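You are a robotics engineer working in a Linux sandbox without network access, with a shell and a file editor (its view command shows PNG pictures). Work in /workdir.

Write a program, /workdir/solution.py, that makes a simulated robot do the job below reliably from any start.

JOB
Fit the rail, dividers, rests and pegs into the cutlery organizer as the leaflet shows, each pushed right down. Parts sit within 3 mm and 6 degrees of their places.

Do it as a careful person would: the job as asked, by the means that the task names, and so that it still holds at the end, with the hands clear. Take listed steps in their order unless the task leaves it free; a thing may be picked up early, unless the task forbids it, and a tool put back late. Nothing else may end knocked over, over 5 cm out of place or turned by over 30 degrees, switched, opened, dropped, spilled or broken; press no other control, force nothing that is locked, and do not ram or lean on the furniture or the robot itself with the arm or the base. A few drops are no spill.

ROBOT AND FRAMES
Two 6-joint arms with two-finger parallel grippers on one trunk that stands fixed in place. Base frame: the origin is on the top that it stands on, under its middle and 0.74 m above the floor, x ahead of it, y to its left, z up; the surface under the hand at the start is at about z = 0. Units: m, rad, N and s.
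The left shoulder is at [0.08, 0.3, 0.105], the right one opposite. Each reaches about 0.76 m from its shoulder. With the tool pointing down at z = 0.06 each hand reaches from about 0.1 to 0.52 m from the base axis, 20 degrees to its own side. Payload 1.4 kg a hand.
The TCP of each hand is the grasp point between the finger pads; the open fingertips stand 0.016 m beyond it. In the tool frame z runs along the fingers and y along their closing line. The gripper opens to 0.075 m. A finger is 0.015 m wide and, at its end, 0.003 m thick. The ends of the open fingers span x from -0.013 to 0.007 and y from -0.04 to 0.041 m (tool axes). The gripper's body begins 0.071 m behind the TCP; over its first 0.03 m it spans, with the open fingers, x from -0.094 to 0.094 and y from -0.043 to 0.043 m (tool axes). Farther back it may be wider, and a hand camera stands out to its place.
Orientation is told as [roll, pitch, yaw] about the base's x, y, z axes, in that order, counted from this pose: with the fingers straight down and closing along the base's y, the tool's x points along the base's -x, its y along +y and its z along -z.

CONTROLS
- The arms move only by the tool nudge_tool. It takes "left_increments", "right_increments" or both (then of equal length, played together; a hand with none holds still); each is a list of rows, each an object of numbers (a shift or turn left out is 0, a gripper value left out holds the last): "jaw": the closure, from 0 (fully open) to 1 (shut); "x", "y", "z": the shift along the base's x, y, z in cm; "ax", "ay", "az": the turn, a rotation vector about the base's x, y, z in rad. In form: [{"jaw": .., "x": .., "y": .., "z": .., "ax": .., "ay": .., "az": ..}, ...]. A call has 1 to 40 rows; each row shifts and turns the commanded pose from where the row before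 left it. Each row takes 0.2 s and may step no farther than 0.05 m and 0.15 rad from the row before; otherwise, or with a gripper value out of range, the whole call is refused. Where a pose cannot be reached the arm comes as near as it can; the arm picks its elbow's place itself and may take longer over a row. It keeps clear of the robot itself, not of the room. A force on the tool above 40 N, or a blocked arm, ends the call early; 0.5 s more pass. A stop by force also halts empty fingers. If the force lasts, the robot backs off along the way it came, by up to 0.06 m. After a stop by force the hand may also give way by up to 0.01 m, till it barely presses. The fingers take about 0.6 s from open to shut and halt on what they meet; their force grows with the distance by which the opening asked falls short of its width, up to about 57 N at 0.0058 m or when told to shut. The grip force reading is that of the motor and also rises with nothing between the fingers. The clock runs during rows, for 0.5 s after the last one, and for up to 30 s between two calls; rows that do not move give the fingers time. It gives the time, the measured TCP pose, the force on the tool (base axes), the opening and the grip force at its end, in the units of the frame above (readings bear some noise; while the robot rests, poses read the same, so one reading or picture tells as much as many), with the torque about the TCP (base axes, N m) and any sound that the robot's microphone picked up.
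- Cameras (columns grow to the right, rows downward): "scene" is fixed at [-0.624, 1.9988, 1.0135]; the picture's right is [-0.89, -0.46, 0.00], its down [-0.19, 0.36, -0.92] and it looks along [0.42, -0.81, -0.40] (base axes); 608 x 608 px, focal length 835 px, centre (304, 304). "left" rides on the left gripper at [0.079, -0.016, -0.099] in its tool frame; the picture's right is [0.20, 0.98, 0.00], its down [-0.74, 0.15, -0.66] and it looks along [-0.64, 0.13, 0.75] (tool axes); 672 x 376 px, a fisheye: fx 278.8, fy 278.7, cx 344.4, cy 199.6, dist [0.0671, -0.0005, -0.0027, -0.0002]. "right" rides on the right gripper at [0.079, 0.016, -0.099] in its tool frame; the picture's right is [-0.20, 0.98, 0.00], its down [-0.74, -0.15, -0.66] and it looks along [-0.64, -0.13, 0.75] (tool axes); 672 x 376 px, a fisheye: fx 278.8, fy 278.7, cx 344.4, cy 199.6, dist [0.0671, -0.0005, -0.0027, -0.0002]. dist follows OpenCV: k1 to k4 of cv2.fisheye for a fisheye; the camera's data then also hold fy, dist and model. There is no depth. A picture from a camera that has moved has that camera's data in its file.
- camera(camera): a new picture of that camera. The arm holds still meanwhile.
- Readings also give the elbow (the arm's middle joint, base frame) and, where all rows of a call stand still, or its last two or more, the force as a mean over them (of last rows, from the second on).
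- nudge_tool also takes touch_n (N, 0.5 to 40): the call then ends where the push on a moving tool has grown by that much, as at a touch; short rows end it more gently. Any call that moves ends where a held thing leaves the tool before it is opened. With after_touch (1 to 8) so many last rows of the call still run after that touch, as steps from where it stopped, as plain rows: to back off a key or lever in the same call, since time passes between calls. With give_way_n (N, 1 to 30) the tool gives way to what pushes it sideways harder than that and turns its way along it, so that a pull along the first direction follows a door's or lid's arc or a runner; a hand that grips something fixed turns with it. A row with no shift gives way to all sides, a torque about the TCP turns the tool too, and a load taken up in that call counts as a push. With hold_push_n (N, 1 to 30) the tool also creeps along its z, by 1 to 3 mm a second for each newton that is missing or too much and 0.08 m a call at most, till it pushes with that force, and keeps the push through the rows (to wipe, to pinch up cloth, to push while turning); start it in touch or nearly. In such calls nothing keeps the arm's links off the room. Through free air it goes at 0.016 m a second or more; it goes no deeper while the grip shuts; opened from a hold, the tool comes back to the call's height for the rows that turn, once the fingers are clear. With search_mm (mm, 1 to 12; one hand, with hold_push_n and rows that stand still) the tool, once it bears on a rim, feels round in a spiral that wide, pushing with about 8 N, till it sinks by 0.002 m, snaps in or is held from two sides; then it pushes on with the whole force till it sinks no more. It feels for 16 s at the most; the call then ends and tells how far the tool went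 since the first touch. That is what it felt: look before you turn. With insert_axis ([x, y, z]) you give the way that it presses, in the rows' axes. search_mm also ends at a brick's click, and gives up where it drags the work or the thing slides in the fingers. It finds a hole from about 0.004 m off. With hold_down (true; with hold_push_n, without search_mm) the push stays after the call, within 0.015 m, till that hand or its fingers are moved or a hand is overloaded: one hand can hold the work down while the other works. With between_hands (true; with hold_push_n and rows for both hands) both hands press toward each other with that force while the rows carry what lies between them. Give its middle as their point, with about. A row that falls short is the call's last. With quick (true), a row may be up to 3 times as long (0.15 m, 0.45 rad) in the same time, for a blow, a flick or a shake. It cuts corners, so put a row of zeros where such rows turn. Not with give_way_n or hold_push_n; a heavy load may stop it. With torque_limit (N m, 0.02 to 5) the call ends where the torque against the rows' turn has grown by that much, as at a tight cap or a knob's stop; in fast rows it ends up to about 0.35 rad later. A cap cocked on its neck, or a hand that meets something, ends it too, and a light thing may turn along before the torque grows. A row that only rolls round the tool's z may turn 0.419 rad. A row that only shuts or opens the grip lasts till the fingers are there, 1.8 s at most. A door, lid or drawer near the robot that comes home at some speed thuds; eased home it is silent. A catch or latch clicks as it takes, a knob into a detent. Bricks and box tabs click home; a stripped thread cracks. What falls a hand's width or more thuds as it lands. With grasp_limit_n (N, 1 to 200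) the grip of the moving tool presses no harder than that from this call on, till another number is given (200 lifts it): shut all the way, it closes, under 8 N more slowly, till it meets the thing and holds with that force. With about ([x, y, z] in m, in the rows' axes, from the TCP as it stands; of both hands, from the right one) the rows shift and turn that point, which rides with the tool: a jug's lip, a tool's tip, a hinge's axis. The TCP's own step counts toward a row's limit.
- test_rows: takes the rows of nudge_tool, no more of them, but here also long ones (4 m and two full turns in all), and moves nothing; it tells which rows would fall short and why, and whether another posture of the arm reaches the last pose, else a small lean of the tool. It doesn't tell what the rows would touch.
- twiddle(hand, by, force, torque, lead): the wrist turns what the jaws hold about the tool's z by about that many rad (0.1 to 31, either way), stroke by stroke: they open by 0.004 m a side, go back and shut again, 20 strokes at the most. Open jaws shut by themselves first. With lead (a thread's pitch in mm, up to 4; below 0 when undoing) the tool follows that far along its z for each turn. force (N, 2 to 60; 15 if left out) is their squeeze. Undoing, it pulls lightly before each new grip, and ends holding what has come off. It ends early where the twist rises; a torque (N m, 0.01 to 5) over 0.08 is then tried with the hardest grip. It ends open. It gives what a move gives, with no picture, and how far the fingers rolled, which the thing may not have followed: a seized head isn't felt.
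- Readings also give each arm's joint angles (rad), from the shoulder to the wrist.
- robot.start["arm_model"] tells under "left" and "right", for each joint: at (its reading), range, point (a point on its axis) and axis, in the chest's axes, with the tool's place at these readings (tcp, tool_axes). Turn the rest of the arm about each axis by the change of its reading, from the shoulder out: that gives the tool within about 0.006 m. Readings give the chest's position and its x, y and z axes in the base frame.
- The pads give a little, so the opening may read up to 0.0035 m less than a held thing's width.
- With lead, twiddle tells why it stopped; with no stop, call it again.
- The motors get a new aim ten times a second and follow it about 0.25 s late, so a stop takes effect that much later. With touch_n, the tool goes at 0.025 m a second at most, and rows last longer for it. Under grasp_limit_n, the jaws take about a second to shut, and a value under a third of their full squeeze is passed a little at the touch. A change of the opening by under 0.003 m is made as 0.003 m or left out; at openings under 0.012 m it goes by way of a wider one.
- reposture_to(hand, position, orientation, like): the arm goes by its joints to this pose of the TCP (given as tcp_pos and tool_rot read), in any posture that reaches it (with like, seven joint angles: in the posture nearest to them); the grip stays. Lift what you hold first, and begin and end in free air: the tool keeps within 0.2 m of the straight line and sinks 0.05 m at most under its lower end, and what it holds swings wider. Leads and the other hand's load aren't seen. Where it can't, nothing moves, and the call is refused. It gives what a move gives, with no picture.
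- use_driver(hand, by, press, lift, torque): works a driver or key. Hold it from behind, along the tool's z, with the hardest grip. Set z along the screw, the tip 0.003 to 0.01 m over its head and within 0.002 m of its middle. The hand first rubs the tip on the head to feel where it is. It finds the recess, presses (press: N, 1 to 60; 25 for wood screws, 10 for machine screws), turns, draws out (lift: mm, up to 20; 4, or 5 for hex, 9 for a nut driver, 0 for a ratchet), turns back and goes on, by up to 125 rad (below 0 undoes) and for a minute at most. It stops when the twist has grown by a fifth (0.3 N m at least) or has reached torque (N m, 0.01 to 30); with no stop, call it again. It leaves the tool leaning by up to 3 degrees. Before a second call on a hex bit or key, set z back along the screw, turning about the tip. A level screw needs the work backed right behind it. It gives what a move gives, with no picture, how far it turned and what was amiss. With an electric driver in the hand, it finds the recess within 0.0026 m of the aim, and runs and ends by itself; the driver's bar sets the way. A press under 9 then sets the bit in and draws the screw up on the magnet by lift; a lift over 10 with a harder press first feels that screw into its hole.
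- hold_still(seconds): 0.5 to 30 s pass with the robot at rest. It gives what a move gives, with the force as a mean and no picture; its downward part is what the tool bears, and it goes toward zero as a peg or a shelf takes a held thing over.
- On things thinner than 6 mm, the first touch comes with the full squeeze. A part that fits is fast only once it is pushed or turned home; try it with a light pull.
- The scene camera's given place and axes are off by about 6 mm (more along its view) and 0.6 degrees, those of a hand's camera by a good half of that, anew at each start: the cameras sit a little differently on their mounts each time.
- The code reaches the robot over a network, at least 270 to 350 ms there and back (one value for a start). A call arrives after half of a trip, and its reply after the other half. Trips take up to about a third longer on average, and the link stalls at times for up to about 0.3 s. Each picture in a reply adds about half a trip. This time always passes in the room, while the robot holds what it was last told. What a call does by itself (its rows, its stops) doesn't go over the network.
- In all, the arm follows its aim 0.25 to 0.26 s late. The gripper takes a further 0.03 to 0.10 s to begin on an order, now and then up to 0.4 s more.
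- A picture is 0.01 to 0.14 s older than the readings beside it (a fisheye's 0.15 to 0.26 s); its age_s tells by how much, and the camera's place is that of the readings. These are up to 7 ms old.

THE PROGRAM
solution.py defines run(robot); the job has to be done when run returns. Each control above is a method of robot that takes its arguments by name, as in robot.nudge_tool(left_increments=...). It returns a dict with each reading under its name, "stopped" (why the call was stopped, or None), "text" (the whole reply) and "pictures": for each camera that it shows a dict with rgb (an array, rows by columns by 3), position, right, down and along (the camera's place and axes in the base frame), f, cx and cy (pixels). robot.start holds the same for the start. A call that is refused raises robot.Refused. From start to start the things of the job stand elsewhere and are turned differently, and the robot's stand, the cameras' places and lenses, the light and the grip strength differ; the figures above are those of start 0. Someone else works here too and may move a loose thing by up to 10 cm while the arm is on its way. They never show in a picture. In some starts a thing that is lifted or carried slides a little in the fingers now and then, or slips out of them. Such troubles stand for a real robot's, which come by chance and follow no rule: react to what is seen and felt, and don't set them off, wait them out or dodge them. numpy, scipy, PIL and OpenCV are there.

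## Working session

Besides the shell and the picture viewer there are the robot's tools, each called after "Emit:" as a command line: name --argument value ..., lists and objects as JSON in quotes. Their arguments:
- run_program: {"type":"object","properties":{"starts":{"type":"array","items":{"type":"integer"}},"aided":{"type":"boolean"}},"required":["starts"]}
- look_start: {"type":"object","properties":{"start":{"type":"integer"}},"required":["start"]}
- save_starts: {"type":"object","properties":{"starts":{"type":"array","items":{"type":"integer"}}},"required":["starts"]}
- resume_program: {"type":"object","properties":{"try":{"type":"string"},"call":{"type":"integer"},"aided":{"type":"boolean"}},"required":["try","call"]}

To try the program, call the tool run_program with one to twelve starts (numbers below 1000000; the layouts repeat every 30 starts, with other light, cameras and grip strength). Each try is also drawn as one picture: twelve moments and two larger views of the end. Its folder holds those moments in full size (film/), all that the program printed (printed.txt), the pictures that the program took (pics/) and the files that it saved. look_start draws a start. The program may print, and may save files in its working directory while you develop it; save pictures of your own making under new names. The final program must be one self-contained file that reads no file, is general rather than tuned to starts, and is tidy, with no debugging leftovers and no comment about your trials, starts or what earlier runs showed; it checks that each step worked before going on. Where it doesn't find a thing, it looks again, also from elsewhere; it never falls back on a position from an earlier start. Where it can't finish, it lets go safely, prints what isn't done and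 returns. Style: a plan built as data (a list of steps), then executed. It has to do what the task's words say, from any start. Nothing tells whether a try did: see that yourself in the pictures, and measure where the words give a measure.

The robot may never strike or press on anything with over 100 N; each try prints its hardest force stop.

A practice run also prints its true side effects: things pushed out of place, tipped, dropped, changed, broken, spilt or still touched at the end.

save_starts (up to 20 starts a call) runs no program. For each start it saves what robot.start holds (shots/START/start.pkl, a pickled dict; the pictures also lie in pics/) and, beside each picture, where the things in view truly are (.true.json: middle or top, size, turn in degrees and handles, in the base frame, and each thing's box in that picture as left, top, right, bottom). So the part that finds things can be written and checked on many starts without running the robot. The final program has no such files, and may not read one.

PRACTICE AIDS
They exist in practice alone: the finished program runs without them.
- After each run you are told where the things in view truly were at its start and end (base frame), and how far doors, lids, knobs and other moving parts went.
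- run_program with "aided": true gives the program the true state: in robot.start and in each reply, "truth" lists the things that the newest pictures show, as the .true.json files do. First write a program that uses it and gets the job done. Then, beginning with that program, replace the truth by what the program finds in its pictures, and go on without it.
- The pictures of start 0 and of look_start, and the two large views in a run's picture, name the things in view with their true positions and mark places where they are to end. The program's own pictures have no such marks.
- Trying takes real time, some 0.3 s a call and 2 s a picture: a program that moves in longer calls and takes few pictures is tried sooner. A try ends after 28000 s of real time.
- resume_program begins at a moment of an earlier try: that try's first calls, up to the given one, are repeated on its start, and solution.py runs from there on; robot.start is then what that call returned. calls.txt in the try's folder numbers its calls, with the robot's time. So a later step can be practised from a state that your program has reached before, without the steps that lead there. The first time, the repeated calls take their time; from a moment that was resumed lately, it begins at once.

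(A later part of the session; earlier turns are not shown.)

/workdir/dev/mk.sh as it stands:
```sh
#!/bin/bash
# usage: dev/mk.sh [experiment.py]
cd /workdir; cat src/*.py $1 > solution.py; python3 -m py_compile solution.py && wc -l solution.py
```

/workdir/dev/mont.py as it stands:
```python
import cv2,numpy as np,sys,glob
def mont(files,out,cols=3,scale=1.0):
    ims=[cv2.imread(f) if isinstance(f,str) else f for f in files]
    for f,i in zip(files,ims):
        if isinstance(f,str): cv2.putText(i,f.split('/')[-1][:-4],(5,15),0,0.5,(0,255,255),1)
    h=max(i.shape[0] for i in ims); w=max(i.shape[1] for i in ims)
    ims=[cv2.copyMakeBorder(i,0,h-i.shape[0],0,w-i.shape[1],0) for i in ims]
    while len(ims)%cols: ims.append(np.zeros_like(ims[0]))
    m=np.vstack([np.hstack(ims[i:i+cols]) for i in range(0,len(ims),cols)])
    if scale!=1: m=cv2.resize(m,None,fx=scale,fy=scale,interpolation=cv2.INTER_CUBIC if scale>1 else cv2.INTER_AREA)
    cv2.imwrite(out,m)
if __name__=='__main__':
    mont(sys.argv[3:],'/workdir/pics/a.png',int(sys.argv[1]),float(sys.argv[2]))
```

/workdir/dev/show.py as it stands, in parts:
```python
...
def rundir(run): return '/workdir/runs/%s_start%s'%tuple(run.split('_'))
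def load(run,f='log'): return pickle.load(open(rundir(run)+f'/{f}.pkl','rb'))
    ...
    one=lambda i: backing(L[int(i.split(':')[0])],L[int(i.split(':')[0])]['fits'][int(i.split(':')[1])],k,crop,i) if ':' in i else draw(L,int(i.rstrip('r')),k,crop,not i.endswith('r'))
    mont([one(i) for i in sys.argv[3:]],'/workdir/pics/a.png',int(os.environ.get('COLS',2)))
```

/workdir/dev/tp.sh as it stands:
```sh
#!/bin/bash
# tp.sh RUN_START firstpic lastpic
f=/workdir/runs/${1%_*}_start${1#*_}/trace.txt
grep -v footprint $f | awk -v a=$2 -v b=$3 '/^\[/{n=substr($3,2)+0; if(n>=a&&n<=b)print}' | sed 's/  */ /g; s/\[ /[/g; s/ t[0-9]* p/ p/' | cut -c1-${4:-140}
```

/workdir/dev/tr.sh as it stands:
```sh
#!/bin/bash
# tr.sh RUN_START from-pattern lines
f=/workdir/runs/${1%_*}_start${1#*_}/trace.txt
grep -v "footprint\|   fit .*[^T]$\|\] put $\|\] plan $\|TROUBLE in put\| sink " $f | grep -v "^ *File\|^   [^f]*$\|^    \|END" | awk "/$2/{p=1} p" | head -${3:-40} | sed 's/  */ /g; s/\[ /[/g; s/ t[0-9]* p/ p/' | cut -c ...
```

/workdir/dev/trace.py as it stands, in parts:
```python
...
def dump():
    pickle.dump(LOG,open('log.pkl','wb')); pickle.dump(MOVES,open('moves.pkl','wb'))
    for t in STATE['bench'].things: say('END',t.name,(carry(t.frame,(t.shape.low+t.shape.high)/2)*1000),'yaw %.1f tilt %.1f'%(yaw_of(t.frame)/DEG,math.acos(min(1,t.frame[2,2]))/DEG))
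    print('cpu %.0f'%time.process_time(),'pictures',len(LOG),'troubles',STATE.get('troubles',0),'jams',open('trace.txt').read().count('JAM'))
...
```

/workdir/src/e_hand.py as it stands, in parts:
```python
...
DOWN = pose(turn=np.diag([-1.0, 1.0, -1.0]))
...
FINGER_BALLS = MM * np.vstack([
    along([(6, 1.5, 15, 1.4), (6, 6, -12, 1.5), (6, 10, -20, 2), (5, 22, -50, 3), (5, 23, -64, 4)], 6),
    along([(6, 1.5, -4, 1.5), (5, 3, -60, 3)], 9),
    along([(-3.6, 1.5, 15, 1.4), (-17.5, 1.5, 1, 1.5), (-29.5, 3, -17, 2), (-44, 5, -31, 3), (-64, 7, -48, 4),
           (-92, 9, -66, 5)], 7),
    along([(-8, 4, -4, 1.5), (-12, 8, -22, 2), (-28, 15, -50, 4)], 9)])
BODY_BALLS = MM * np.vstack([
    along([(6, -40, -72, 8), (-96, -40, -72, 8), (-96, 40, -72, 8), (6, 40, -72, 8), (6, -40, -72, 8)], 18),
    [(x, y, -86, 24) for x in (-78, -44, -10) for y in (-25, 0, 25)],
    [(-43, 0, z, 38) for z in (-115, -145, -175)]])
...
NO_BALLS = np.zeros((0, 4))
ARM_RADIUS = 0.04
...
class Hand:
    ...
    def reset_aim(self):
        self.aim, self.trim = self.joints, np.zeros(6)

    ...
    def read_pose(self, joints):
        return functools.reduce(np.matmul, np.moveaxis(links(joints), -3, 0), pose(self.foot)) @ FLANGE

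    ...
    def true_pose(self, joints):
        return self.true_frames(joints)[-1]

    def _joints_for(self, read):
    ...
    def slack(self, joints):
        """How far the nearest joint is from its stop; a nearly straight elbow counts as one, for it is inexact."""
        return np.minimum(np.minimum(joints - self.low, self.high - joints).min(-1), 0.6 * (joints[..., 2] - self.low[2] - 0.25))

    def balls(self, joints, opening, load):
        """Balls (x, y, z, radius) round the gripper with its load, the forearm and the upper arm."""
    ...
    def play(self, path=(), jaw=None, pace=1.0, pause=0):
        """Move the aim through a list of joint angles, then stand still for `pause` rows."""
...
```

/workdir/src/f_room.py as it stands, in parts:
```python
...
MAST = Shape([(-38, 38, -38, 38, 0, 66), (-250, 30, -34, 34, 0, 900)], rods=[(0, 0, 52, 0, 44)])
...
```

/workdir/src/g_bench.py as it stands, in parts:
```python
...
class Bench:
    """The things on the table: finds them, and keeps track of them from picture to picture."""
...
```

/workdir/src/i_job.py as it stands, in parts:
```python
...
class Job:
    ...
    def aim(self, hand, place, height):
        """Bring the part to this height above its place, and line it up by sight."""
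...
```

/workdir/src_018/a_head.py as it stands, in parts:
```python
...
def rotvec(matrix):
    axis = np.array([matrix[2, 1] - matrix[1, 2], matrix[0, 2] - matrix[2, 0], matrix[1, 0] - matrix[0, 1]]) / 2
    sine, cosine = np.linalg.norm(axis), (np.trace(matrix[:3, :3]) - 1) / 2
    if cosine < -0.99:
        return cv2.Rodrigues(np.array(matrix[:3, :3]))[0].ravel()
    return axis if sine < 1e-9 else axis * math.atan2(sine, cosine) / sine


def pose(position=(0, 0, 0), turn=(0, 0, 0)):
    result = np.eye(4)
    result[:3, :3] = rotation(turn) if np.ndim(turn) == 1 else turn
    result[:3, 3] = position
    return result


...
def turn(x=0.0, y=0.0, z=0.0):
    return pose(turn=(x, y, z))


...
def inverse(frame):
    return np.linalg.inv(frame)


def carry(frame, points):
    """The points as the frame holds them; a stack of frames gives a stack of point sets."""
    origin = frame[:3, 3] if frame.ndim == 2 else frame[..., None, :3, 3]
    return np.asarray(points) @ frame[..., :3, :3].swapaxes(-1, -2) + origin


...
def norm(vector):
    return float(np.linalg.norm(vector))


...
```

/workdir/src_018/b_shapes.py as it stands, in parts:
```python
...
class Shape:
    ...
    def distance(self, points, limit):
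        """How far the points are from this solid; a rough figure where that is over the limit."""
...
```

Emit:
run_program --starts '[11,2,7,12,5,1]' --aided true

```text
start 11: the program ran to its end; ended at 1948 s after 723 calls; force stops 0; side effects: none; picture: runs/021_start11/film.png
truly, at the start (base frame, m): cutlery organizer middle [0.275, 0.243, 0.03], turned -91.0 degrees; cross rail middle [0.31, 0.63, 0.028], turned 0.0 degrees; long divider middle [0.255, 0.59, 0.028], turned 0.0 degrees; long divider middle [0.255, 0.55, 0.028], turned 0.0 degrees; long divider middle [0.255, 0.51, 0.028], turned 0.0 degrees; short divider middle [0.343, -0.035, 0.028], turned 0.0 degrees; short divider middle [0.343, -0.105, 0.028], turned 0.0 degrees; dish peg middle [0.21, -0.015, 0.043], turned -90.0 degrees; dish peg middle [0.21, -0.07, 0.043], turned -90.0 degrees; dish peg middle [0.21, -0.125, 0.043], turned -90.0 degrees; dish peg middle [0.265, -0.015, 0.043], turned -90.0 degrees; dish peg middle [0.265, -0.07, 0.043], turned -90.0 degrees; dish peg middle [0.265, -0.125, 0.043], turned -90.0 degrees; cutlery rest middle [-0.033, 0.113, 0.02], turned 119.0 degrees; cutlery rest middle [0.097, -0.018, 0.009], turned -97.0 degrees; leaflet middle [0.55, 0.29, 0.133], turned -89.0 degrees
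truly, at the end (base frame, m): cutlery organizer middle [0.275, 0.243, 0.03], turned -91.0 degrees; cross rail middle [0.337, 0.241, 0.037], turned -91.0 degrees; long divider middle [0.274, 0.248, 0.037], turned -1.0 degrees; long divider middle [0.276, 0.306, 0.037], turned -1.0 degrees; long divider middle [0.277, 0.365, 0.037], turned -1.0 degrees; short divider middle [0.361, 0.185, 0.037], turned -1.0 degrees; short divider middle [0.359, 0.122, 0.037], turned -1.0 degrees; dish peg middle [0.309, 0.175, 0.043], turned -1.0 degrees; dish peg middle [0.266, 0.22, 0.043], turned -90.0 degrees; dish peg middle [0.222, 0.221, 0.043], turned -90.0 degrees; dish peg middle [0.308, 0.131, 0.043], turned -16.0 degrees; dish peg middle [0.263, 0.089, 0.043], turned -62.0 degrees; cutlery rest middle [0.288, 0.394, 0.025], turned -91.0 degrees; cutlery rest middle [0.286, 0.278, 0.025], turned 89.0 degrees; cutlery rest middle [0.287, 0.335, 0.025], turned -91.0 degrees
JUDGE OK [2.1 0. ]
cpu 85 pictures 177 troubles 1 jams 3

start 2: the program ran to its end; ended at 1997 s after 734 calls; force stops 0; side effects: none; picture: runs/021_start2/film.png
truly, at the start (base frame, m): cutlery organizer middle [0.28, -0.05, 0.03], turned -5.0 degrees; cross rail middle [0.36, 0.28, 0.028], turned 0.0 degrees; long divider middle [0.305, 0.24, 0.028], turned 0.0 degrees; long divider middle [0.305, 0.2, 0.028], turned 0.0 degrees; long divider middle [0.305, 0.16, 0.028], turned 0.0 degrees; short divider middle [0.393, -0.385, 0.028], turned 0.0 degrees; short divider middle [0.393, -0.455, 0.028], turned 0.0 degrees; dish peg middle [0.26, -0.365, 0.043], turned -90.0 degrees; dish peg middle [0.26, -0.42, 0.043], turned -90.0 degrees; dish peg middle [0.26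, -0.475, 0.043], turned -90.0 degrees; dish peg middle [0.315, -0.365, 0.043], turned -90.0 degrees; dish peg middle [0.315, -0.42, 0.043], turned -90.0 degrees; dish peg middle [0.315, -0.475, 0.043], turned -90.0 degrees; cutlery rest middle [0.193, -0.295, 0.009], turned -169.0 degrees; cutlery rest middle [0.2, -0.42, 0.025], turned -90.0 degrees; cutlery rest middle [0.181, -0.589, 0.02], turned -93.0 degrees
truly, at the end (base frame, m): cutlery organizer middle [0.28, -0.05, 0.03], turned -5.0 degrees; cross rail middle [0.285, 0.012, 0.037], turned -5.0 degrees; long divider middle [0.216, -0.045, 0.037], turned 86.0 degrees; long divider middle [0.274, -0.05, 0.037], turned 86.0 degrees; long divider middle [0.159, -0.04, 0.037], turned 85.0 degrees; short divider middle [0.343, 0.034, 0.037], turned 86.0 degrees; dish peg middle [0.43, -0.114, 0.043], turned -81.0 degrees; dish peg middle [0.298, -0.104, 0.043], turned -35.0 degrees; dish peg middle [0.349, -0.02, 0.043], turned 24.0 degrees; dish peg middle [0.393, -0.023, 0.043], turned -5.0 degrees; dish peg middle [0.302, -0.06, 0.043], turned -64.0 degrees; cutlery rest middle [0.246, -0.037, 0.025], turned 176.0 degrees; cutlery rest middle [0.188, -0.032, 0.025], turned -4.0 degrees
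JUDGE BAD rest 1(59,1,0) n1 [2.4 1. ]
cpu 117 pictures 170 troubles 8 jams 3

start 7: the program ran to its end; ended at 1613 s after 617 calls; force stops 0; side effects: none; picture: runs/021_start7/film.png
truly, at the start (base frame, m): cutlery organizer middle [0.322, 0.32, 0.03], turned -81.0 degrees; cross rail middle [0.36, 0.68, 0.028], turned 0.0 degrees; long divider middle [0.305, 0.64, 0.028], turned 0.0 degrees; long divider middle [0.305, 0.6, 0.028], turned 0.0 degrees; long divider middle [0.305, 0.56, 0.028], turned 0.0 degrees; short divider middle [0.393, 0.015, 0.028], turned 0.0 degrees; short divider middle [0.393, -0.055, 0.028], turned 0.0 degrees; dish peg middle [0.26, 0.035, 0.043], turned -90.0 degrees; dish peg middle [0.26, -0.02, 0.043], turned -90.0 degrees; dish peg middle [0.26, -0.075, 0.043], turned -90.0 degrees; dish peg middle [0.315, 0.035, 0.043], turned -90.0 degrees; dish peg middle [0.315, -0.02, 0.043], turned -90.0 degrees; dish peg middle [0.315, -0.075, 0.043], turned -90.0 degrees; cutlery rest middle [0.154, 0.051, 0.02], turned 58.0 degrees; cutlery rest middle [0.2, -0.02, 0.025], turned -90.0 degrees; cutlery rest middle [0.268, -0.166, 0.02], turned 57.0 degrees
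truly, at the end (base frame, m): cutlery organizer middle [0.322, 0.32, 0.03], turned -81.0 degrees; cross rail middle [0.383, 0.329, 0.037], turned -81.0 degrees; long divider middle [0.32, 0.326, 0.037], turned 9.0 degrees; long divider middle [0.312, 0.383, 0.037], turned 9.0 degrees; long divider middle [0.303, 0.44, 0.037], turned 9.0 degrees; short divider middle [0.417, 0.278, 0.037], turned 9.0 degrees; short divider middle [0.427, 0.217, 0.037], turned 9.0 degrees; dish peg middle [0.368, 0.259, 0.043], turned 9.0 degrees; dish peg middle [0.317, 0.296, 0.043], turned -81.0 degrees; dish peg middle [0.273, 0.289, 0.043], turned -80.0 degrees; dish peg middle [0.374, 0.216, 0.043], turned 9.0 degrees; dish peg middle [0.338, 0.166, 0.043], turned -81.0 degrees; dish peg middle [0.295, 0.158, 0.043], turned -111.0 degrees; cutlery rest middle [0.317, 0.413, 0.025], turned -81.0 degrees; cutlery rest middle [0.308, 0.472, 0.025], turned 99.0 degrees; cutlery rest middle [0.326, 0.356, 0.025], turned -81.0 degrees
JUDGE OK [1.4 0. ]
cpu 52 pictures 140 troubles 0 jams 3

start 12: the program ran to its end; ended at 1808 s after 683 calls; force stops 0; side effects: none; picture: runs/021_start12/film.png
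truly, at the start (base frame, m): cutlery organizer middle [0.316, 0.219, 0.03], turned -85.0 degrees; cross rail middle [0.36, 0.58, 0.028], turned 0.0 degrees; long divider middle [0.305, 0.54, 0.028], turned 0.0 degrees; long divider middle [0.305, 0.5, 0.028], turned 0.0 degrees; long divider middle [0.305, 0.46, 0.028], turned 0.0 degrees; short divider middle [0.393, -0.085, 0.028], turned 0.0 degrees; short divider middle [0.393, -0.155, 0.028], turned 0.0 degrees; dish peg middle [0.26, -0.065, 0.043], turned -90.0 degrees; dish peg middle [0.26, -0.12, 0.043], turned -90.0 degrees; dish peg middle [0.26, -0.175, 0.043], turned -90.0 degrees; dish peg middle [0.315, -0.065, 0.043], turned -90.0 degrees; dish peg middle [0.315, -0.12, 0.043], turned -90.0 degrees; dish peg middle [0.315, -0.175, 0.043], turned -90.0 degrees; cutlery rest middle [0.196, -0.004, 0.009], turned -20.0 degrees; cutlery rest middle [0.163, -0.103, 0.02], turned 83.0 degrees; cutlery rest middle [0.277, -0.266, 0.02], turned 160.0 degrees
truly, at the end (base frame, m): cutlery organizer middle [0.316, 0.219, 0.03], turned -85.0 degrees; cross rail middle [0.379, 0.224, 0.037], turned -85.0 degrees; long divider middle [0.317, 0.225, 0.037], turned 5.0 degrees; long divider middle [0.312, 0.283, 0.037], turned 5.0 degrees; long divider middle [0.308, 0.34, 0.037], turned 5.0 degrees; short divider middle [0.409, 0.17, 0.037], turned 5.0 degrees; short divider middle [0.414, 0.108, 0.037], turned 4.0 degrees; dish peg middle [0.357, 0.155, 0.043], turned 4.0 degrees; dish peg middle [0.31, 0.196, 0.043], turned -100.0 degrees; dish peg middle [0.266, 0.192, 0.043], turned -85.0 degrees; dish peg middle [0.36, 0.112, 0.043], turned -9.0 degrees; dish peg middle [0.32, 0.065, 0.043],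 turned -70.0 degrees; dish peg middle [0.277, 0.061, 0.043], turned -27.0 degrees; cutlery rest middle [0.324, 0.255, 0.025], turned -85.0 degrees; cutlery rest middle [0.315, 0.372, 0.025], turned -86.0 degrees; cutlery rest middle [0.319, 0.312, 0.025], turned -85.0 degrees
JUDGE OK [2.7 1. ]
cpu 69 pictures 159 troubles 0 jams 0

start 5: the program ran to its end; ended at 1714 s after 642 calls; force stops 0; side effects: none; picture: runs/021_start5/film.png
truly, at the start (base frame, m): cutlery organizer middle [0.333, -0.186, 0.03], turned -92.0 degrees; cross rail middle [0.36, 0.18, 0.028], turned 0.0 degrees; long divider middle [0.305, 0.14, 0.028], turned 0.0 degrees; long divider middle [0.305, 0.1, 0.028], turned 0.0 degrees; long divider middle [0.305, 0.06, 0.028], turned 0.0 degrees; short divider middle [0.393, -0.485, 0.028], turned 0.0 degrees; short divider middle [0.393, -0.555, 0.028], turned 0.0 degrees; dish peg middle [0.26, -0.465, 0.043], turned -90.0 degrees; dish peg middle [0.26, -0.52, 0.043], turned -90.0 degrees; dish peg middle [0.26, -0.575, 0.043], turned -90.0 degrees; dish peg middle [0.315, -0.465, 0.043], turned -90.0 degrees; dish peg middle [0.315, -0.52, 0.043], turned -90.0 degrees; dish peg middle [0.315, -0.575, 0.043], turned -90.0 degrees; cutlery rest middle [0.14, -0.436, 0.009], turned 87.0 degrees; cutlery rest middle [0.037, -0.468, 0.02], turned 150.0 degrees; cutlery rest middle [0.058, -0.542, 0.02], turned -48.0 degrees
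truly, at the end (base frame, m): cutlery organizer middle [0.333, -0.186, 0.03], turned -92.0 degrees; cross rail middle [0.395, -0.188, 0.037], turned -92.0 degrees; long divider middle [0.334, -0.18, 0.037], turned -2.0 degrees; long divider middle [0.336, -0.122, 0.037], turned -2.0 degrees; long divider middle [0.338, -0.064, 0.037], turned -2.0 degrees; short divider middle [0.419, -0.245, 0.037], turned -2.0 degrees; short divider middle [0.417, -0.307, 0.037], turned -2.0 degrees; dish peg middle [0.365, -0.298, 0.043], turned -16.0 degrees; dish peg middle [0.275, -0.338, 0.043], turned -136.0 degrees; dish peg middle [0.323, -0.208, 0.043], turned 73.0 degrees; dish peg middle [0.366, -0.253, 0.043], turned -62.0 degrees; dish peg middle [0.28, -0.207, 0.043], turned 29.0 degrees; dish peg middle [0.319, -0.34, 0.043], turned 42.0 degrees; cutlery rest middle [0.346, -0.094, 0.025], turned -92.0 degrees; cutlery rest middle [0.348, -0.034, 0.025], turned 89.0 degrees
JUDGE BAD rest 3(57,0,0) n1 [0.8 1. ]
cpu 82 pictures 155 troubles 4 jams 2

start 1: the program ran to its end; ended at 1893 s after 717 calls; force stops 0; side effects: none; picture: runs/021_start1/film.png
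truly, at the start (base frame, m): cutlery organizer middle [0.33, 0.299, 0.03], turned 91.0 degrees; cross rail middle [0.36, 0.68, 0.028], turned 0.0 degrees; long divider middle [0.305, 0.64, 0.028], turned 0.0 degrees; long divider middle [0.305, 0.6, 0.028], turned 0.0 degrees; long divider middle [0.305, 0.56, 0.028], turned 0.0 degrees; short divider middle [0.393, 0.015, 0.028], turned 0.0 degrees; short divider middle [0.393, -0.055, 0.028], turned 0.0 degrees; dish peg middle [0.26, 0.035, 0.043], turned -90.0 degrees; dish peg middle [0.26, -0.02, 0.043], turned -90.0 degrees; dish peg middle [0.26, -0.075, 0.043], turned -90.0 degrees; dish peg middle [0.315, 0.035, 0.043], turned -90.0 degrees; dish peg middle [0.315, -0.02, 0.043], turned -90.0 degrees; dish peg middle [0.315, -0.075, 0.043], turned -90.0 degrees; cutlery rest middle [0.14, 0.182, 0.02], turned 13.0 degrees; cutlery rest middle [0.112, 0.054, 0.02], turned -101.0 degrees; cutlery rest middle [0.049, -0.12, 0.02], turned 75.0 degrees
truly, at the end (base frame, m): cutlery organizer middle [0.33, 0.299, 0.03], turned 91.0 degrees; cross rail middle [0.268, 0.297, 0.037], turned 91.0 degrees; long divider middle [0.333, 0.177, 0.037], turned -178.0 degrees; long divider middle [0.332, 0.235, 0.037], turned -179.0 degrees; long divider middle [0.33, 0.293, 0.037], turned -179.0 degrees; short divider middle [0.24, 0.414, 0.037], turned -178.0 degrees; short divider middle [0.241, 0.353, 0.037], turned -178.0 degrees; dish peg middle [0.291, 0.408, 0.043], turned 1.0 degrees; dish peg middle [0.338, 0.321, 0.043], turned 76.0 degrees; dish peg middle [0.382, 0.323, 0.043], turned 78.0 degrees; dish peg middle [0.292, 0.364, 0.043], turned -59.0 degrees; dish peg middle [0.335, 0.453, 0.043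], turned 92.0 degrees; dish peg middle [0.379, 0.454, 0.043], turned 61.0 degrees; cutlery rest middle [0.322, 0.206, 0.025], turned -89.0 degrees; cutlery rest middle [0.324, 0.146, 0.025], turned -89.0 degrees; cutlery rest middle [0.32, 0.264, 0.025], turned -88.0 degrees
JUDGE OK [1.8 1. ]
cpu 70 pictures 167 troubles 1 jams 8
```

```bash
cd /workdir; for s in 2 5 11 1; do echo "--- $s"; grep -E "=====|TROUBLE|STOP|\] find " runs/021_start$s/trace.txt | grep -B1 -E "TROUBLE|STOP|\] find " | grep -v "^--\|in put" | sed 's/  */ /g; s/\[ /[/g; s/ t[0-9]* p/ p/' | cut -c1-260; done; grep "END rest" runs/021_start{2,5}/trace.txt
```

```text
--- 2
[431 p91] fit =========== rest 3
[457 p98] STOP/SOUND None ["right hand out of reach, approached as far as the arm can: row 2 (row 2: the arm would meet the robot's body; short by 0.005 m and 0.052 rad)", "right joints allow a turn about the tool's z of: [0.524, 0.0]"]
[457 p98] TROUBLE in pick the right arm was stopped: out of reach
[460 p99] STOP/SOUND None ["right hand out of reach, approached as far as the arm can: row 1 (row 1: the arm would meet the robot's body; short by 0.005 m and 0.035 rad)", "right joints allow a turn about the tool's z of: [0.524, 0.0]"]
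[460 p99] TROUBLE in pick the right arm was stopped: out of reach
[464 p100] STOP/SOUND None ["right hand out of reach, approached as far as the arm can: row 6 (row 6: the arm would meet the robot's body; short by 0.007 m and 0.052 rad)", "right joints allow a turn about the tool's z of: [1.222, 0.0]"]
[464 p100] TROUBLE in pick the right arm was stopped: out of reach
[468 p101] STOP/SOUND None ["right hand out of reach, approached as far as the arm can: row 1 (row 1: the arm would meet the robot's body; short by 0.004 m and 0.017 rad)", "right joints allow a turn about the tool's z of: [0.349, -1.222]"]
[468 p101] TROUBLE in pick the right arm was stopped: out of reach
[472 p102] STOP/SOUND None ["right hand out of reach, approached as far as the arm can: row 6 (row 6: the arm would meet the robot's body; short by 0.005 m and 0.052 rad)", "right joints allow a turn about the tool's z of: [1.222, 0.0]"]
[472 p102] TROUBLE in pick the right arm was stopped: out of reach
[473 p102] STOP/SOUND None ["right hand out of reach, approached as far as the arm can: row 6 (row 6: the arm would meet the robot's body; short by 0.004 m and 0.087 rad)", "right joints allow a turn about the tool's z of: [2.094, 0.0]"]
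[473 p102] TROUBLE in pick the right arm was stopped: out of reach
[477 p103] STOP/SOUND None ["right hand out of reach, approached as far as the arm can: row 6 (row 6: the arm would meet the robot's body; short by 0.007 m and 0.035 rad)", "right joints allow a turn about the tool's z of: [0.0, -1.745]"]
[477 p103] TROUBLE in pick the right arm was stopped: out of reach
[481 p104] STOP/SOUND None ["right hand out of reach, approached as far as the arm can: row 8 (row 8: the arm would meet the robot's body; short by 0.003 m and 0.017 rad)", "right joints allow a turn about the tool's z of: [0.873, 0.0]"]
[481 p104] TROUBLE in pick the right arm was stopped: out of reach
--- 5
[371 p84] fit =========== rest 3
[374 p85] STOP/SOUND None ["right hand out of reach, approached as far as the arm can: row 9 (row 9: the arm would meet the robot's body; short by 0.003 m and 0.035 rad)", "right joints allow a turn about the tool's z of: [0.698, 0.0]"]
[374 p85] TROUBLE in pick the right arm was stopped: out of reach
[377 p86] STOP/SOUND None ["right hand out of reach, approached as far as the arm can: row 7 (row 7: the arm would meet the robot's body; short by 0.005 m and 0.035 rad)", "right joints allow a turn about the tool's z of: [0.698, 0.0]"]
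[377 p86] TROUBLE in pick the right arm was stopped: out of reach
[380 p87] STOP/SOUND None ["right hand out of reach, approached as far as the arm can: row 9 (row 9: the arm would meet the robot's body; short by 0.003 m and 0.052 rad)", "right joints allow a turn about the tool's z of: [0.698, 0.0]"]
[380 p87] TROUBLE in pick the right arm was stopped: out of reach
[384 p88] STOP/SOUND None ["right hand out of reach, approached as far as the arm can: row 10 (row 10: the arm would meet the robot's body; short by 0.006 m and 0.035 rad)", "right joints allow a turn about the tool's z of: [0.175, -1.92]"]
[384 p88] TROUBLE in pick the right arm was stopped: out of reach
--- 11
[439 p103] fit =========== rest 3
[468 p110] TROUBLE in pick the rest isn't where it was
[468 p110] find rest
--- 1
[491 p109] fit =========== rest 3
[492 p109] TROUBLE in pick no free way for the right arm
runs/021_start2/trace.txt:[733 t1996 p169] END rest [188.4 -30.6  29.8] yaw 175.2 tilt 0.1
runs/021_start2/trace.txt:[733 t1996 p169] END rest [246.8 -35.5  29.9] yaw 175.2 tilt 0.1
runs/021_start2/trace.txt:[733 t1996 p169] END rest [129.4 -26.3  29.8] yaw -2.9 tilt 0.1
runs/021_start5/trace.txt:[641 t1713 p154] END rest [335.7 -93.3  30. ] yaw -91.5 tilt 0.1
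runs/021_start5/trace.txt:[641 t1713 p154] END rest [338.1 -33.6  30. ] yaw -91.3 tilt 0.1
runs/021_start5/trace.txt:[641 t1713 p154] END rest [ 333.3 -151.    30. ] yaw -91.9 tilt 0.1
```

```bash
cd /workdir/dev; cat > s1.py <<'EOF'
from show import *
import re
class R: start=pickle.load(open('/workdir/shots/0/start.pkl','rb'))
b=Bench(R); H={h.name:h for h in b.hands}
for run in sys.argv[1:]:
    M={m['call']:m for m in load(run,'moves')}
    for l in open(rundir(run)+'/trace.txt'):
        if 'out of reach' in l and 'STOP' in l:
            c=int(l[1:].split()[0]); m=M[c]; h=H[m['hand']]; j=m['joints']; T=h.read_pose(j)
            g,f,u=h.balls(j,m['opening'],NO_BALLS)
            d=lambda B,S: (lambda G:'%.0f@%s'%(G.min()*1000,np.round(carry(inverse(T),B[G.argmin(),:3])*1000)))(S[0].distance(carry(inverse(S[1]),B[:,:3]),1)-B[:,3])
            own=np.linalg.norm(g[:,None,:3]-u[None,:,:3],axis=2).min(1)-g[:,3]-ARM_RADIUS
            print(run,c,m['hand'],np.round(j,2),'tcp',np.round(T[:3,3]*1000),'z',np.round(T[:3,2],2),'x',np.round(T[:3,0],2),'| mast',d(np.vstack([g,f]),b.room.robot[0]),'base',d(g,b.room.robot[1+(h.side<0)]),'upper %.0f'%(own.min()*1000),re.findall(r'row \d+: ([^;]*)',l)[:1])
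EOF
python3 s1.py 021_2 021_5; tr '\n' ' ' < ../shots/0/start.pkl | strings | grep -i -m3 "body\|capsule"; python3 -c "
import pickle; s=pickle.load(open('/workdir/shots/0/start.pkl','rb')); print(s.keys()); print(s['arm_model']['right'].keys())"; ../dev/tr.sh 021_2 "= rest 3" 8;  ../dev/tr.sh 021_5 "= rest 3" 8; ../dev/tp.sh 021_11 103 112; ../dev/tr.sh 021_1 "= rest 3" 8
```

```text
021_2 457 right [-2.22 -0.11  0.86 -0.31  0.51 -0.77] tcp [  86. -442.   72.] z [ 0.61 -0.   -0.79] x [0.79 0.03 0.61] | mast 222@[ 168. -143. -247.] base 43@[  5. -53. -64.] upper 32 ["the arm would meet the robot's body"]
021_2 460 right [-2.24 -0.12  0.87 -0.31  0.51 -0.76] tcp [  86. -440.   72.] z [ 0.61 -0.01 -0.79] x [0.79 0.03 0.61] | mast 220@[ 170. -140. -247.] base 41@[  5. -53. -64.] upper 30 ["the arm would meet the robot's body"]
021_2 464 right [-1.85 -0.38  0.87 -0.29  0.62  1.95] tcp [  83. -447.   55.] z [ 0.6  0.  -0.8] x [-0.8  -0.03 -0.6 ] | mast 159@[-184.  215. -236.] base 29@[ 6. 31. 15.] upper 33 ["the arm would meet the robot's body"]
021_2 468 right [-2.2  -0.18  0.87 -0.34  0.48 -0.83] tcp [  87. -443.   71.] z [ 0.55 -0.03 -0.83] x [0.83 0.04 0.55] | mast 207@[ 160. -154. -254.] base 42@[  5. -53. -64.] upper 31 ["the arm would meet the robot's body"]
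021_2 472 right [-1.86 -0.39  0.89 -0.29  0.63  1.96] tcp [  85. -446.   54.] z [ 0.61 -0.01 -0.79] x [-0.79 -0.04 -0.61] | mast 156@[-187.  213. -236.] base 28@[ 6. 31. 15.] upper 31 ["the arm would meet the robot's body"]
021_2 473 right [-1.74 -0.38  0.78 -0.19  0.52  1.83] tcp [  84. -437.   73.] z [ 0.52  0.1  -0.85] x [-0.85 -0.01 -0.53] | mast 154@[-139.  235. -219.] base 45@[  5.  53. -64.] upper 29 ["the arm would meet the robot's body"]
021_2 477 right [-1.6  -0.48  0.9  -0.41 -0.02 -1.51] tcp [  96. -442.   54.] z [-0.02  0.01 -1.  ] x [ 1.    0.04 -0.02] | mast 128@[ -31. -248. -282.] base 27@[  6. -31.  15.] upper 36 ["the arm would meet the robot's body"]
021_2 481 right [-1.12 -0.4   0.91 -0.5  -0.01  1.16] tcp [  84. -446.   42.] z [-0.01 -0.   -1.  ] x [-1.   -0.03  0.01] | mast 150@[  55.  223. -305.] base 18@[-4. 31. 15.] upper 32 ["the arm would meet the robot's body"]
021_5 374 right [-1.8  -0.44  1.   -0.39  0.79  1.86] tcp [ 118. -439.   44.] z [ 0.72 -0.05 -0.7 ] x [-0.7  -0.01 -0.72] | mast 143@[-192.  216. -246.] base 29@[ 6. 33.  3.] upper 26 ["the arm would meet the robot's body"]
021_5 377 right [-1.8  -0.45  0.99 -0.37  0.77  1.87] tcp [ 116. -437.   46.] z [ 0.71 -0.04 -0.71] x [-0.71 -0.01 -0.71] | mast 142@[-189.  217. -242.] base 29@[ 6. 32.  9.] upper 23 ["the arm would meet the robot's body"]
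021_5 380 right [-1.7  -0.52  1.02 -0.46  0.71  1.72] tcp [ 117. -439.   42.] z [ 0.65 -0.06 -0.76] x [-0.76 -0.02 -0.65] | mast 121@[-163.  231. -263.] base 27@[ 6. 32.  9.] upper 24 ["the arm would meet the robot's body"]
021_5 384 right [-1.38 -0.52  0.97 -0.47 -0.04 -1.78] tcp [ 125. -439.   39.] z [-0.03 -0.02 -1.  ] x [ 1.   -0.01 -0.03] | mast 118@[ -99. -239. -298.] base 24@[ -8. -31.  10.] upper 30 ["the arm would meet the robot's body"]
dict_keys(['stopped', 'text', 'time', 'left_tcp_pos', 'left_tool_rot', 'left_ft_force', 'left_moment', 'left_gripper_width', 'left_grasp_force', 'left_joint angles', 'left_elbow', 'right_tcp_pos', 'right_tool_rot', 'right_ft_force', 'right_moment', 'right_gripper_width', 'right_grasp_force', 'right_joint angles', 'right_elbow', 'chest position', 'chest axes', 'pictures', 'arm_model'])
dict_keys(['at', 'range', 'point', 'axis', 'slides', 'tcp', 'tool_axes'])
[431 p91] fit =========== rest 3
[431 p91] pick rest right cost 33.7 at [196.1 -301. 9. ] tool [0. 10. 24.] tilt 1.57
[438 p94] pick done, slid [2.3 1.5 -0.8 8.2 -0. 5.7] w45.9
[438 p94] destination 53 None [110. -445.9 8.9]
[439 p94] insert None [110. -445.9 8.9]
[440 p95] fit organizer 0.53 n900 c2 [-2.1 0. -0.4 0.1 0.3 0. ] REJECT
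[440 p95] watch [-0.4 65.5 -2.9 -0.4 65.7 -2.6] F[-0.8 0.3 1.7] w45.6
[442 p96] watch [1.4 7.8 -0.2 1.4 7.5 -0.2] F[0.1 1.2 0.4] w45.6
[371 p84] fit =========== rest 3
[371 p84] pick rest right cost 19.8 at [136.4 -433. 8.9] tool [0. 10. 24.] tilt 0.75
[373 p85] fit organizer 0.52 n500 c1 [-0.7 -0.5 1.3 0.1 0.1 0.1] REJECT
[374 p85] STOP/SOUND None ["right hand out of reach, approached as far as the arm can: row 9 (row 9: the arm would meet the robot's body; short by 0.0
[374 p85] TROUBLE in pick the right arm was stopped: out of reach
[374 p85] back_off 
[374 p85] pick rest right cost 25.5 at [134.9 -436.3 9.1] tool [0. 10. 24.] tilt 0.75
[376 p86] fit organizer 0.54 n538 c2 [0.2 0.2 -0.5 -0.1 -0.2 -0.1] REJECT
[439 p103] fit organizer 0.73 n900 c2 [-0.5 -0.1 0.3 -0. -0. 0.2] 
[439 p103] fit rest 0.58 n168 c0 [-0.2 0.1 -0. -0. -0. 0.4] 
[439 p103] fit =========== rest 3
[439 p103] plan 
[439 p103] pick rest left cost 35.0 at [103.8 -19. 8.9] tool [-19. 10.5 14.9] tilt 1.57
[442 p104] fit organizer 0.81 n470 c2 [0.8 1.6 -0.6 0.1 -0. -0.1] 
[442 p104] fit board 0.69 n900 c2 [-0.6 0.7 0.1 0.1 0.1 -0. ] 
[442 p104] fit rest 0.83 n261 c9 [2.1 0. -1.2 0. 0.3 0.1] 
[445 p105] fit rest 0.93 n100 c4 [0.2 0.6 0.1 -0.4 -0.1 -1.7] 
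[447 p106] fit rest 0.89 n108 c2 [0.1 -0.1 -0.2 0. -0.1 0.1] 
[447 p106] pick done, slid [0.4 1.6 0.2 -0.8 0.1 -2.2] w29.3
[447 p106] put 
[447 p106] destination 418 None [89.1 96.2 15.1]
[448 p106] insert None [89.1 96.2 15.1]
[449 p107] fit organizer 0.83 n485 c2 [-0.5 0.2 -0.7 0.1 0.2 0. ] 
[449 p107] fit board 0.84 n419 c7 [0.4 0. -0.9 0.2 -0. -0.1] 
[449 p107] fit rest 0.82 n117 c0 [-0. -0. -0. 0.1 0.1 0. ] 
[449 p107] watch [10.5 64.2 2. 10.5 64. 1.9] F[-1.4 0.3 0.4] w29.3
[452 p108] fit organizer 0.78 n389 c3 [0. 0.7 0.3 0. 0.2 0.1] 
[452 p108] fit rest 0.82 n81 c0 [-0. 0. 0. 0. 0.1 -0. ] 
[452 p108] watch [2.1 8.1 0.2 2.1 8.2 0.3] F[-0.9 -0.5 0. ] w29.3
[459 p108] thread gate 4 try [0. 0. 0.] read [-0.3 -2.4 0.7 -0.3 -2.5 0.6] F[-0.4 0.1 19.4] lag 2 met [-0.2 -1.8 0.9 -0.2 -1.9 0.7] [0, 1]
[463 p109] fit organizer 0.81 n470 c2 [-0. -0.6 -0.4 0.3 0. 0.2] 
[463 p109] fit board 0.83 n256 c1 [0. 0.1 0.1 -0.1 0. -0. ] 
[463 p109] fit rest 0.57 n148 c16 [-10. 1.4 1.2 -0.2 -1. -0. ] 
[463 p109] plan 
[463 p109] pick rest right cost 34.4 at [92.8 95.8 15. ] tool [19. 10.5 14.9] tilt 1.57
[468 p110] fit organizer 0.88 n431 c3 [-0.3 -2. 0.3 -0.2 0.1 0. ] 
[468 p110] fit rest 0.43 n161 c7 [0.8 0.3 -0.1 -0. -0.2 0.3] REJECT
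[468 p110] TROUBLE in pick the rest isn't where it was
[468 p110] back_off 
[468 p110] find rest
[468 p110] find_part rest [92.8 95.8 15. ]
[472 p111] fit board 0.82 n213 c3 [-2.1 0.1 -1.3 0.1 0.1 -0.2] 
[472 p111] examine [84. 108.4 20. ]
[474 p112] fit rest 0.76 n184 c2 [1.3 1.2 1.6 -0.1 -0.9 -0.1] 
[474 p112] plan 
[474 p112] pick rest right cost 35.6 at [85.2 93.7 8.9] tool [19. 10.5 14.9] tilt 1.57
[491 p109] fit =========== rest 3
[491 p109] pick rest right cost 16.9 at [51.3 -123.1 10. ] tool [0. 0. 27.] tilt 0.30
[492 p109] TROUBLE in pick no free way for the right arm
[492 p109] back_off 
[492 p109] pick rest right cost 18.1 at [51.3 -123.1 10. ] tool [-0. -8.6 24. ] tilt 0.60
[500 p112] pick done, slid [0.1 -0.3 -0.4 -0.5 0. -0.4] w45.1
[500 p112] destination 22 board [203. -80.4 15.5]
[502 p112] insert board [203. -80.4 15.5]bash: strings: command not found
```

```bash
cd /workdir/dev; cat > s2.py <<'EOF'
from show import *
import re
class R: start=pickle.load(open('/workdir/shots/0/start.pkl','rb'))
b=Bench(R); H={h.name:h for h in b.hands}
ok=[];bad=[]
def feats(h,j,op):
    g,f,u=h.balls(j,op,NO_BALLS); T=h.true_pose(j)
    own=(np.linalg.norm(g[...,:,None,:3]-u[...,None,:,:3],axis=-1).min(-1)-g[...,3]-ARM_RADIUS).min(-1)
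    ax=np.linspace(h.foot*(1,1,0.3),h.foot+(0,0,0.0),5)
    base=(np.linalg.norm(g[...,:,None,:3]-ax,axis=-1).min(-1)-g[...,3]).min(-1)
    line=carry(T,np.array([(-0.02,0,z) for z in np.linspace(0,-0.12,7)]))
    core=np.linalg.norm(line[...,:,None,:]-ax,axis=-1).min((-1,-2))
    B=np.concatenate([g,f],-2); mast=(MAST.distance(B[...,:3],1)-B[...,3]).min(-1)
    return np.stack([own,base,core,mast],-1)*1000
for d in sorted(glob.glob('/workdir/runs/0[12]*/moves.pkl')):
    if d.split('/')[3][:3]<'017': continue
    M=pickle.load(open(d,'rb')); fails={int(l[1:].split()[0]) for l in open(d[:-9]+'trace.txt') if 'out of reach' in l and ('STOP' in l or 'TROUBLE' in l)}
    for m in M:
        h=H[m['hand']]
        if not len(m['path']): continue
        if m['call'] in fails: bad.append((d.split('/')[3],m['call'],feats(h,m['path'],m['opening']).min(0),feats(h,m['joints'],m['opening'])))
        else: ok.append(feats(h,m['path'],m['opening']).min(0))
ok=np.array(ok); np.set_printoptions(precision=0)
print(len(ok)); 
for k in range(4): print(np.sort(ok[:,k])[[0,1,2,5,10,20,40,80,160]])
for x in bad: print(*x)
EOF
python3 s2.py
```

```text
8025
[ 0.  2.  2.  2.  3.  5.  9. 13. 18.]
[56. 58. 59. 65. 65. 68. 71. 76. 82.]
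[ 96. 100. 102. 117. 123. 133. 142. 150. 161.]
[-6. -6. -2. -0.  4.  7. 11. 16. 18.]
017_start12 343 [ 46. 103. 158.  33.] [ 49. 105. 159.  36.]
017_start12 346 [ 46. 103. 158.  34.] [ 49. 106. 158.  35.]
017_start12 349 [ 46. 103. 158.  34.] [ 49. 105. 158.  36.]
017_start12 352 [ 46. 103. 159.  34.] [ 48. 104. 158.  38.]
017_start12 355 [ 46. 103. 158.  34.] [ 52. 107. 160.  34.]
017_start12 359 [ 46. 103. 158.  34.] [ 49. 105. 157.  34.]
017_start12 362 [ 46. 103. 158.  34.] [ 52. 107. 159.  33.]
017_start12 365 [ 46. 103. 158.  34.] [ 49. 106. 158.  34.]
017_start12 368 [ 46. 103. 158.  34.] [ 46. 103. 158.  41.]
018_start3 478 [ 25.  84. 165.  32.] [ 29.  83. 175.  32.]
018_start7 441 [ 89. 144. 216.  33.] [180. 290. 366.  80.]
021_start2 457 [ 27.  83. 142. 220.] [ 32.  88. 143. 222.]
021_start2 460 [ 27.  83. 142. 219.] [ 30.  85. 141. 220.]
021_start2 464 [ 30.  90. 144. 151.] [ 33.  93. 146. 159.]
021_start2 468 [ 26.  82. 142. 207.] [ 31.  87. 143. 207.]
021_start2 472 [ 31.  90. 144. 151.] [ 31.  91. 145. 156.]
021_start2 473 [ 27.  86. 128. 152.] [ 29.  89. 142. 154.]
021_start2 477 [ 34.  93. 143. 119.] [ 36.  96. 144. 128.]
021_start2 481 [ 32.  91. 151. 143.] [ 32.  91. 151. 150.]
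021_start5 374 [ 21.  79. 133. 132.] [ 26.  80. 136. 143.]
021_start5 377 [ 21.  80. 133. 132.] [ 23.  79. 135. 142.]
021_start5 380 [ 22.  81. 134. 117.] [ 24.  80. 135. 121.]
021_start5 384 [ 27.  86. 142. 106.] [ 30.  89. 145. 118.]
```

```bash
cd /workdir/dev; cat > x7.py <<'EOF'

import pickle
def run(robot):
    b=Bench(robot); rng=np.random.default_rng(0); out=[]
    for h in b.hands:
        h.play([np.append(h.aim[0], h.home[1:]), h.home], pace=0.8)
    h=b.hands[0]; h.play([np.array([0,-0.15,0,-0.4,0,0])],pause=2); h.reset_aim()
    def sample():
        while True:
            p=np.array([rng.uniform(-0.06,0.3),rng.uniform(-0.12,0.56),rng.uniform(0.015,0.12)])
            T=pose(p)@turn(z=rng.uniform(-3.2,3.2))@turn(y=rng.uniform(-0.9,0.9))@DOWN
            j=h._joints_for(T)
            if h.slack(j)<0.03: continue
            g,f,u=h.balls(j,0.04,NO_BALLS); B=np.vstack([g,f])
            d=min((S.distance(carry(inverse(F),B[:,:3]),1)-B[:,3]).min() for S,F in b.room.robot[:2])
            own=(np.linalg.norm(g[:,None,:3]-u[None,:,:3],axis=-1).min(-1)-g[:,3]-ARM_RADIUS).min()
            if 0<min(d,own)<0.05: return j
    for k in range(700):
        j=sample(); path=np.linspace(h.aim,j,7); path[1:6]+=np.outer([0.5,0.9,1,0.9,0.5],(0,-0.35,-0.3,0.2,0,0))
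        P=h.read_pose(path)
        rows=[dict(zip(("x","y","z","ax","ay","az"),map(float,(*(100*(b_[:3,3]-a[:3,3])),*rotvec(b_@inverse(a)))))) for a,b_ in zip(P,P[1:])]
        try: r=robot.test_rows(left_increments=rows); out.append((j,r['text']))
        except robot.Refused as e: out.append((j,'REFUSED '+str(e)))
    pickle.dump(out,open('out.pkl','wb'))
    for j,t in out[:8]: print(t[:300])
EOF
cd ..; dev/mk.sh dev/x7.py
```

```text
1814 solution.py
```

Emit:
run_program --starts '[0]' --aided true

```text
start 0: the program ran to its end; ended at 267 s after 703 calls; force stops 0; side effects: none; picture: runs/022_start0/film.png
truly, at the start (base frame, m): cutlery organizer middle [0.303, 0.211, 0.03], turned -73.0 degrees; cross rail middle [0.36, 0.58, 0.028], turned 0.0 degrees; long divider middle [0.305, 0.54, 0.028], turned 0.0 degrees; long divider middle [0.305, 0.5, 0.028], turned 0.0 degrees; long divider middle [0.305, 0.46, 0.028], turned 0.0 degrees; short divider middle [0.393, -0.085, 0.028], turned 0.0 degrees; short divider middle [0.393, -0.155, 0.028], turned 0.0 degrees; dish peg middle [0.26, -0.065, 0.043], turned -90.0 degrees; dish peg middle [0.26, -0.12, 0.043], turned -90.0 degrees; dish peg middle [0.26, -0.175, 0.043], turned -90.0 degrees; dish peg middle [0.315, -0.065, 0.043], turned -90.0 degrees; dish peg middle [0.315, -0.12, 0.043], turned -90.0 degrees; dish peg middle [0.315, -0.175, 0.043], turned -90.0 degrees; cutlery rest middle [0.14, -0.092, 0.009], turned -75.0 degrees; cutlery rest middle [0.087, -0.153, 0.02], turned 177.0 degrees; cutlery rest middle [0.249, -0.264, 0.02], turned -14.0 degrees
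truly, at the end (base frame, m): cutlery organizer middle [0.303, 0.211, 0.03], turned -73.0 degrees; cross rail middle [0.36, 0.58, 0.028], turned 0.0 degrees; long divider middle [0.305, 0.54, 0.028], turned 0.0 degrees; long divider middle [0.305, 0.5, 0.028], turned 0.0 degrees; long divider middle [0.305, 0.46, 0.028], turned 0.0 degrees; short divider middle [0.393, -0.085, 0.028], turned 0.0 degrees; short divider middle [0.393, -0.155, 0.028], turned 0.0 degrees; dish peg middle [0.26, -0.065, 0.043], turned -90.0 degrees; dish peg middle [0.26, -0.12, 0.043], turned -90.0 degrees; dish peg middle [0.315, -0.065, 0.043], turned -90.0 degrees; dish peg middle [0.315, -0.12, 0.043], turned -90.0 degrees; dish peg middle [0.315, -0.175, 0.043], turned -90.0 degrees; cutlery rest middle [0.14, -0.092, 0.009], turned -75.0 degrees; cutlery rest middle [0.087, -0.153, 0.02], turned 177.0 degrees; leaflet middle [0.604, 0.2, 0.133], turned -90.0 degrees
every row is in reach
every row is in reach
every row is in reach
every row is in reach
every row is in reach
left hand would fall short: row 6 (row 6: the arm would meet the robot's body; short by 0.009 m and 0.07 rad; no clear posture reaches the last pose from here; it does with the tool turned by [0.227, -0.017, 0.122] rad about the base axes)
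every row is in reach
every row is in reach
```

```bash
cd /workdir/dev; cat > s3.py <<'EOF'
from show import *
import re
class R: start=pickle.load(open('/workdir/shots/0/start.pkl','rb'))
b=Bench(R); h=b.hands[0]
D=load('022_0','out'); print(collections.Counter(re.sub(r'[-\d.]+','#',t)[:90] for j,t in D).most_common(6))
J=np.array([j for j,t in D]); bad=np.array(["row 6:" in t and "body" in t for j,t in D]); use=np.array([('every row' in t) for j,t in D])|bad
J,bad=J[use],bad[use]; print(len(J),bad.sum())
T=h.read_pose(J); p=T[:,:3,3]
im=np.full((560,900,3),255,np.uint8); px=lambda q:(int((0.6-q[1])*1200),int((0.35-q[0])*1200))
for t,x in zip(T,bad):
    c=(0,0,255) if x else (0,160,0); cv2.circle(im,px(t[:3,3]),3,c,-1); cv2.line(im,px(t[:3,3]),px(t[:3,3]-0.02*t[:3,2]*2),c,1)
cv2.rectangle(im,px((0.098,0.402)),px((0.022,0.198)),(0,0,0)); cv2.circle(im,px((0,0)),60,(0,0,0))
cv2.imwrite('/workdir/pics/a.png',im)
pickle.dump((J,bad),open('selfcol.pkl','wb'))
EOF
python3 s3.py
```

```text
[('every row is in reach', 521), ("left hand would fall short: row # (row #: the arm would meet the robot's body; short by # ", 130), ('left hand would fall short: row #, #, # (row #: joint # at its end (# is at the shoulder);', 15), ('left hand would fall short: row #, # (row #: joint # at its end (# is at the shoulder); sh', 13), ("left hand would fall short: row #, # (row #: the arm would meet the robot's body; short by", 10), ('left hand would fall short: row # (row #: joint # at its end (# is at the shoulder); short', 9)]
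651 130
```

View /workdir/pics/a.png

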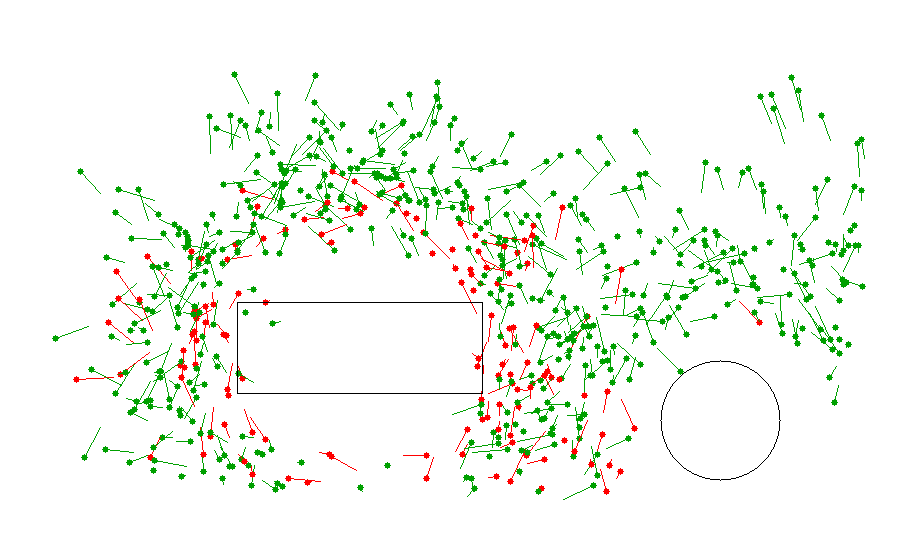

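```bash
cd /workdir/dev; cat > s4.py <<'EOF'
from lib import *
from scipy.optimize import differential_evolution
class R: start=pickle.load(open('/workdir/shots/0/start.pkl','rb'))
b=Bench(R); h=b.hands[0]
J,bad=pickle.load(open('selfcol.pkl','rb')); T=h.read_pose(J)
near=T[:,1,3]>0.11; J,bad,T=J[near],bad[near],T[near]
g,f,u=h.balls(J,np.full(len(J),0.075),NO_BALLS); F=h.foot*(1,1,0)
def best(d):
    o=np.argsort(d); e=np.cumsum(~bad[o])+(bad.sum()-np.cumsum(bad[o])); k=e.argmin(); return e[k],d[o][k]*1000
def boxd(P,r,v):
    lo=np.array([-v[0],-v[1],0]); hi=np.array([v[0],v[1],v[2]]); Q=P-F
    return (np.linalg.norm(Q-np.clip(Q,lo,hi),axis=-1)-r).min(-1)
nf=2*len(FINGER_BALLS); nb=len(BODY_BALLS)
print(bad.sum(),len(bad))
for name,sel in (('all',slice(None)),('fingers',slice(0,nf)),('body',slice(nf,nf+nb)),('cam',slice(nf+nb,None))):
    G=g[:,sel][:,::2 if name in('all','fingers') else 1]
    r=differential_evolution(lambda v:best(boxd(G[...,:3],G[...,3],v))[0],[(0,0.1),(0,0.14),(0,0.2)],maxiter=12,popsize=8,seed=0,polish=False)
    print(name,r.x*1000,best(boxd(G[...,:3],G[...,3],r.x)))
def line(v): return carry(T,np.linspace((v[3],0,v[4]),(v[5],0,v[6]),9))
r=differential_evolution(lambda v:best(boxd(line(v),0,v))[0],[(0,0.1),(0,0.14),(0,0.2),(-0.06,0.04),(-0.1,0.02),(-0.08,0.06),(-0.2,-0.04)],maxiter=80,popsize=12,seed=0,polish=False)
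print('line',r.x*1000,best(boxd(line(r.x),0,r.x)))
EOF
time python3 s4.py
```

```text
121 494
all [ 1.085 53.753 10.613] (np.int64(58), np.float64(64.30286228274609))
fingers [ 7.308 42.067 30.707] (np.int64(57), np.float64(65.41702897472008))
body [ 6.76  16.103 95.513] (np.int64(59), np.float64(73.6363934344042))
cam [ 28.242 113.553  87.135] (np.int64(119), np.float64(-9.028909268111466))
line [  2.2    27.53   46.099 -21.127 -36.47  -58.624 -53.837] (np.int64(42), np.float64(123.39786626327006))
real	0m3.202s
user	0m3.507s
sys	0m0.112s
```

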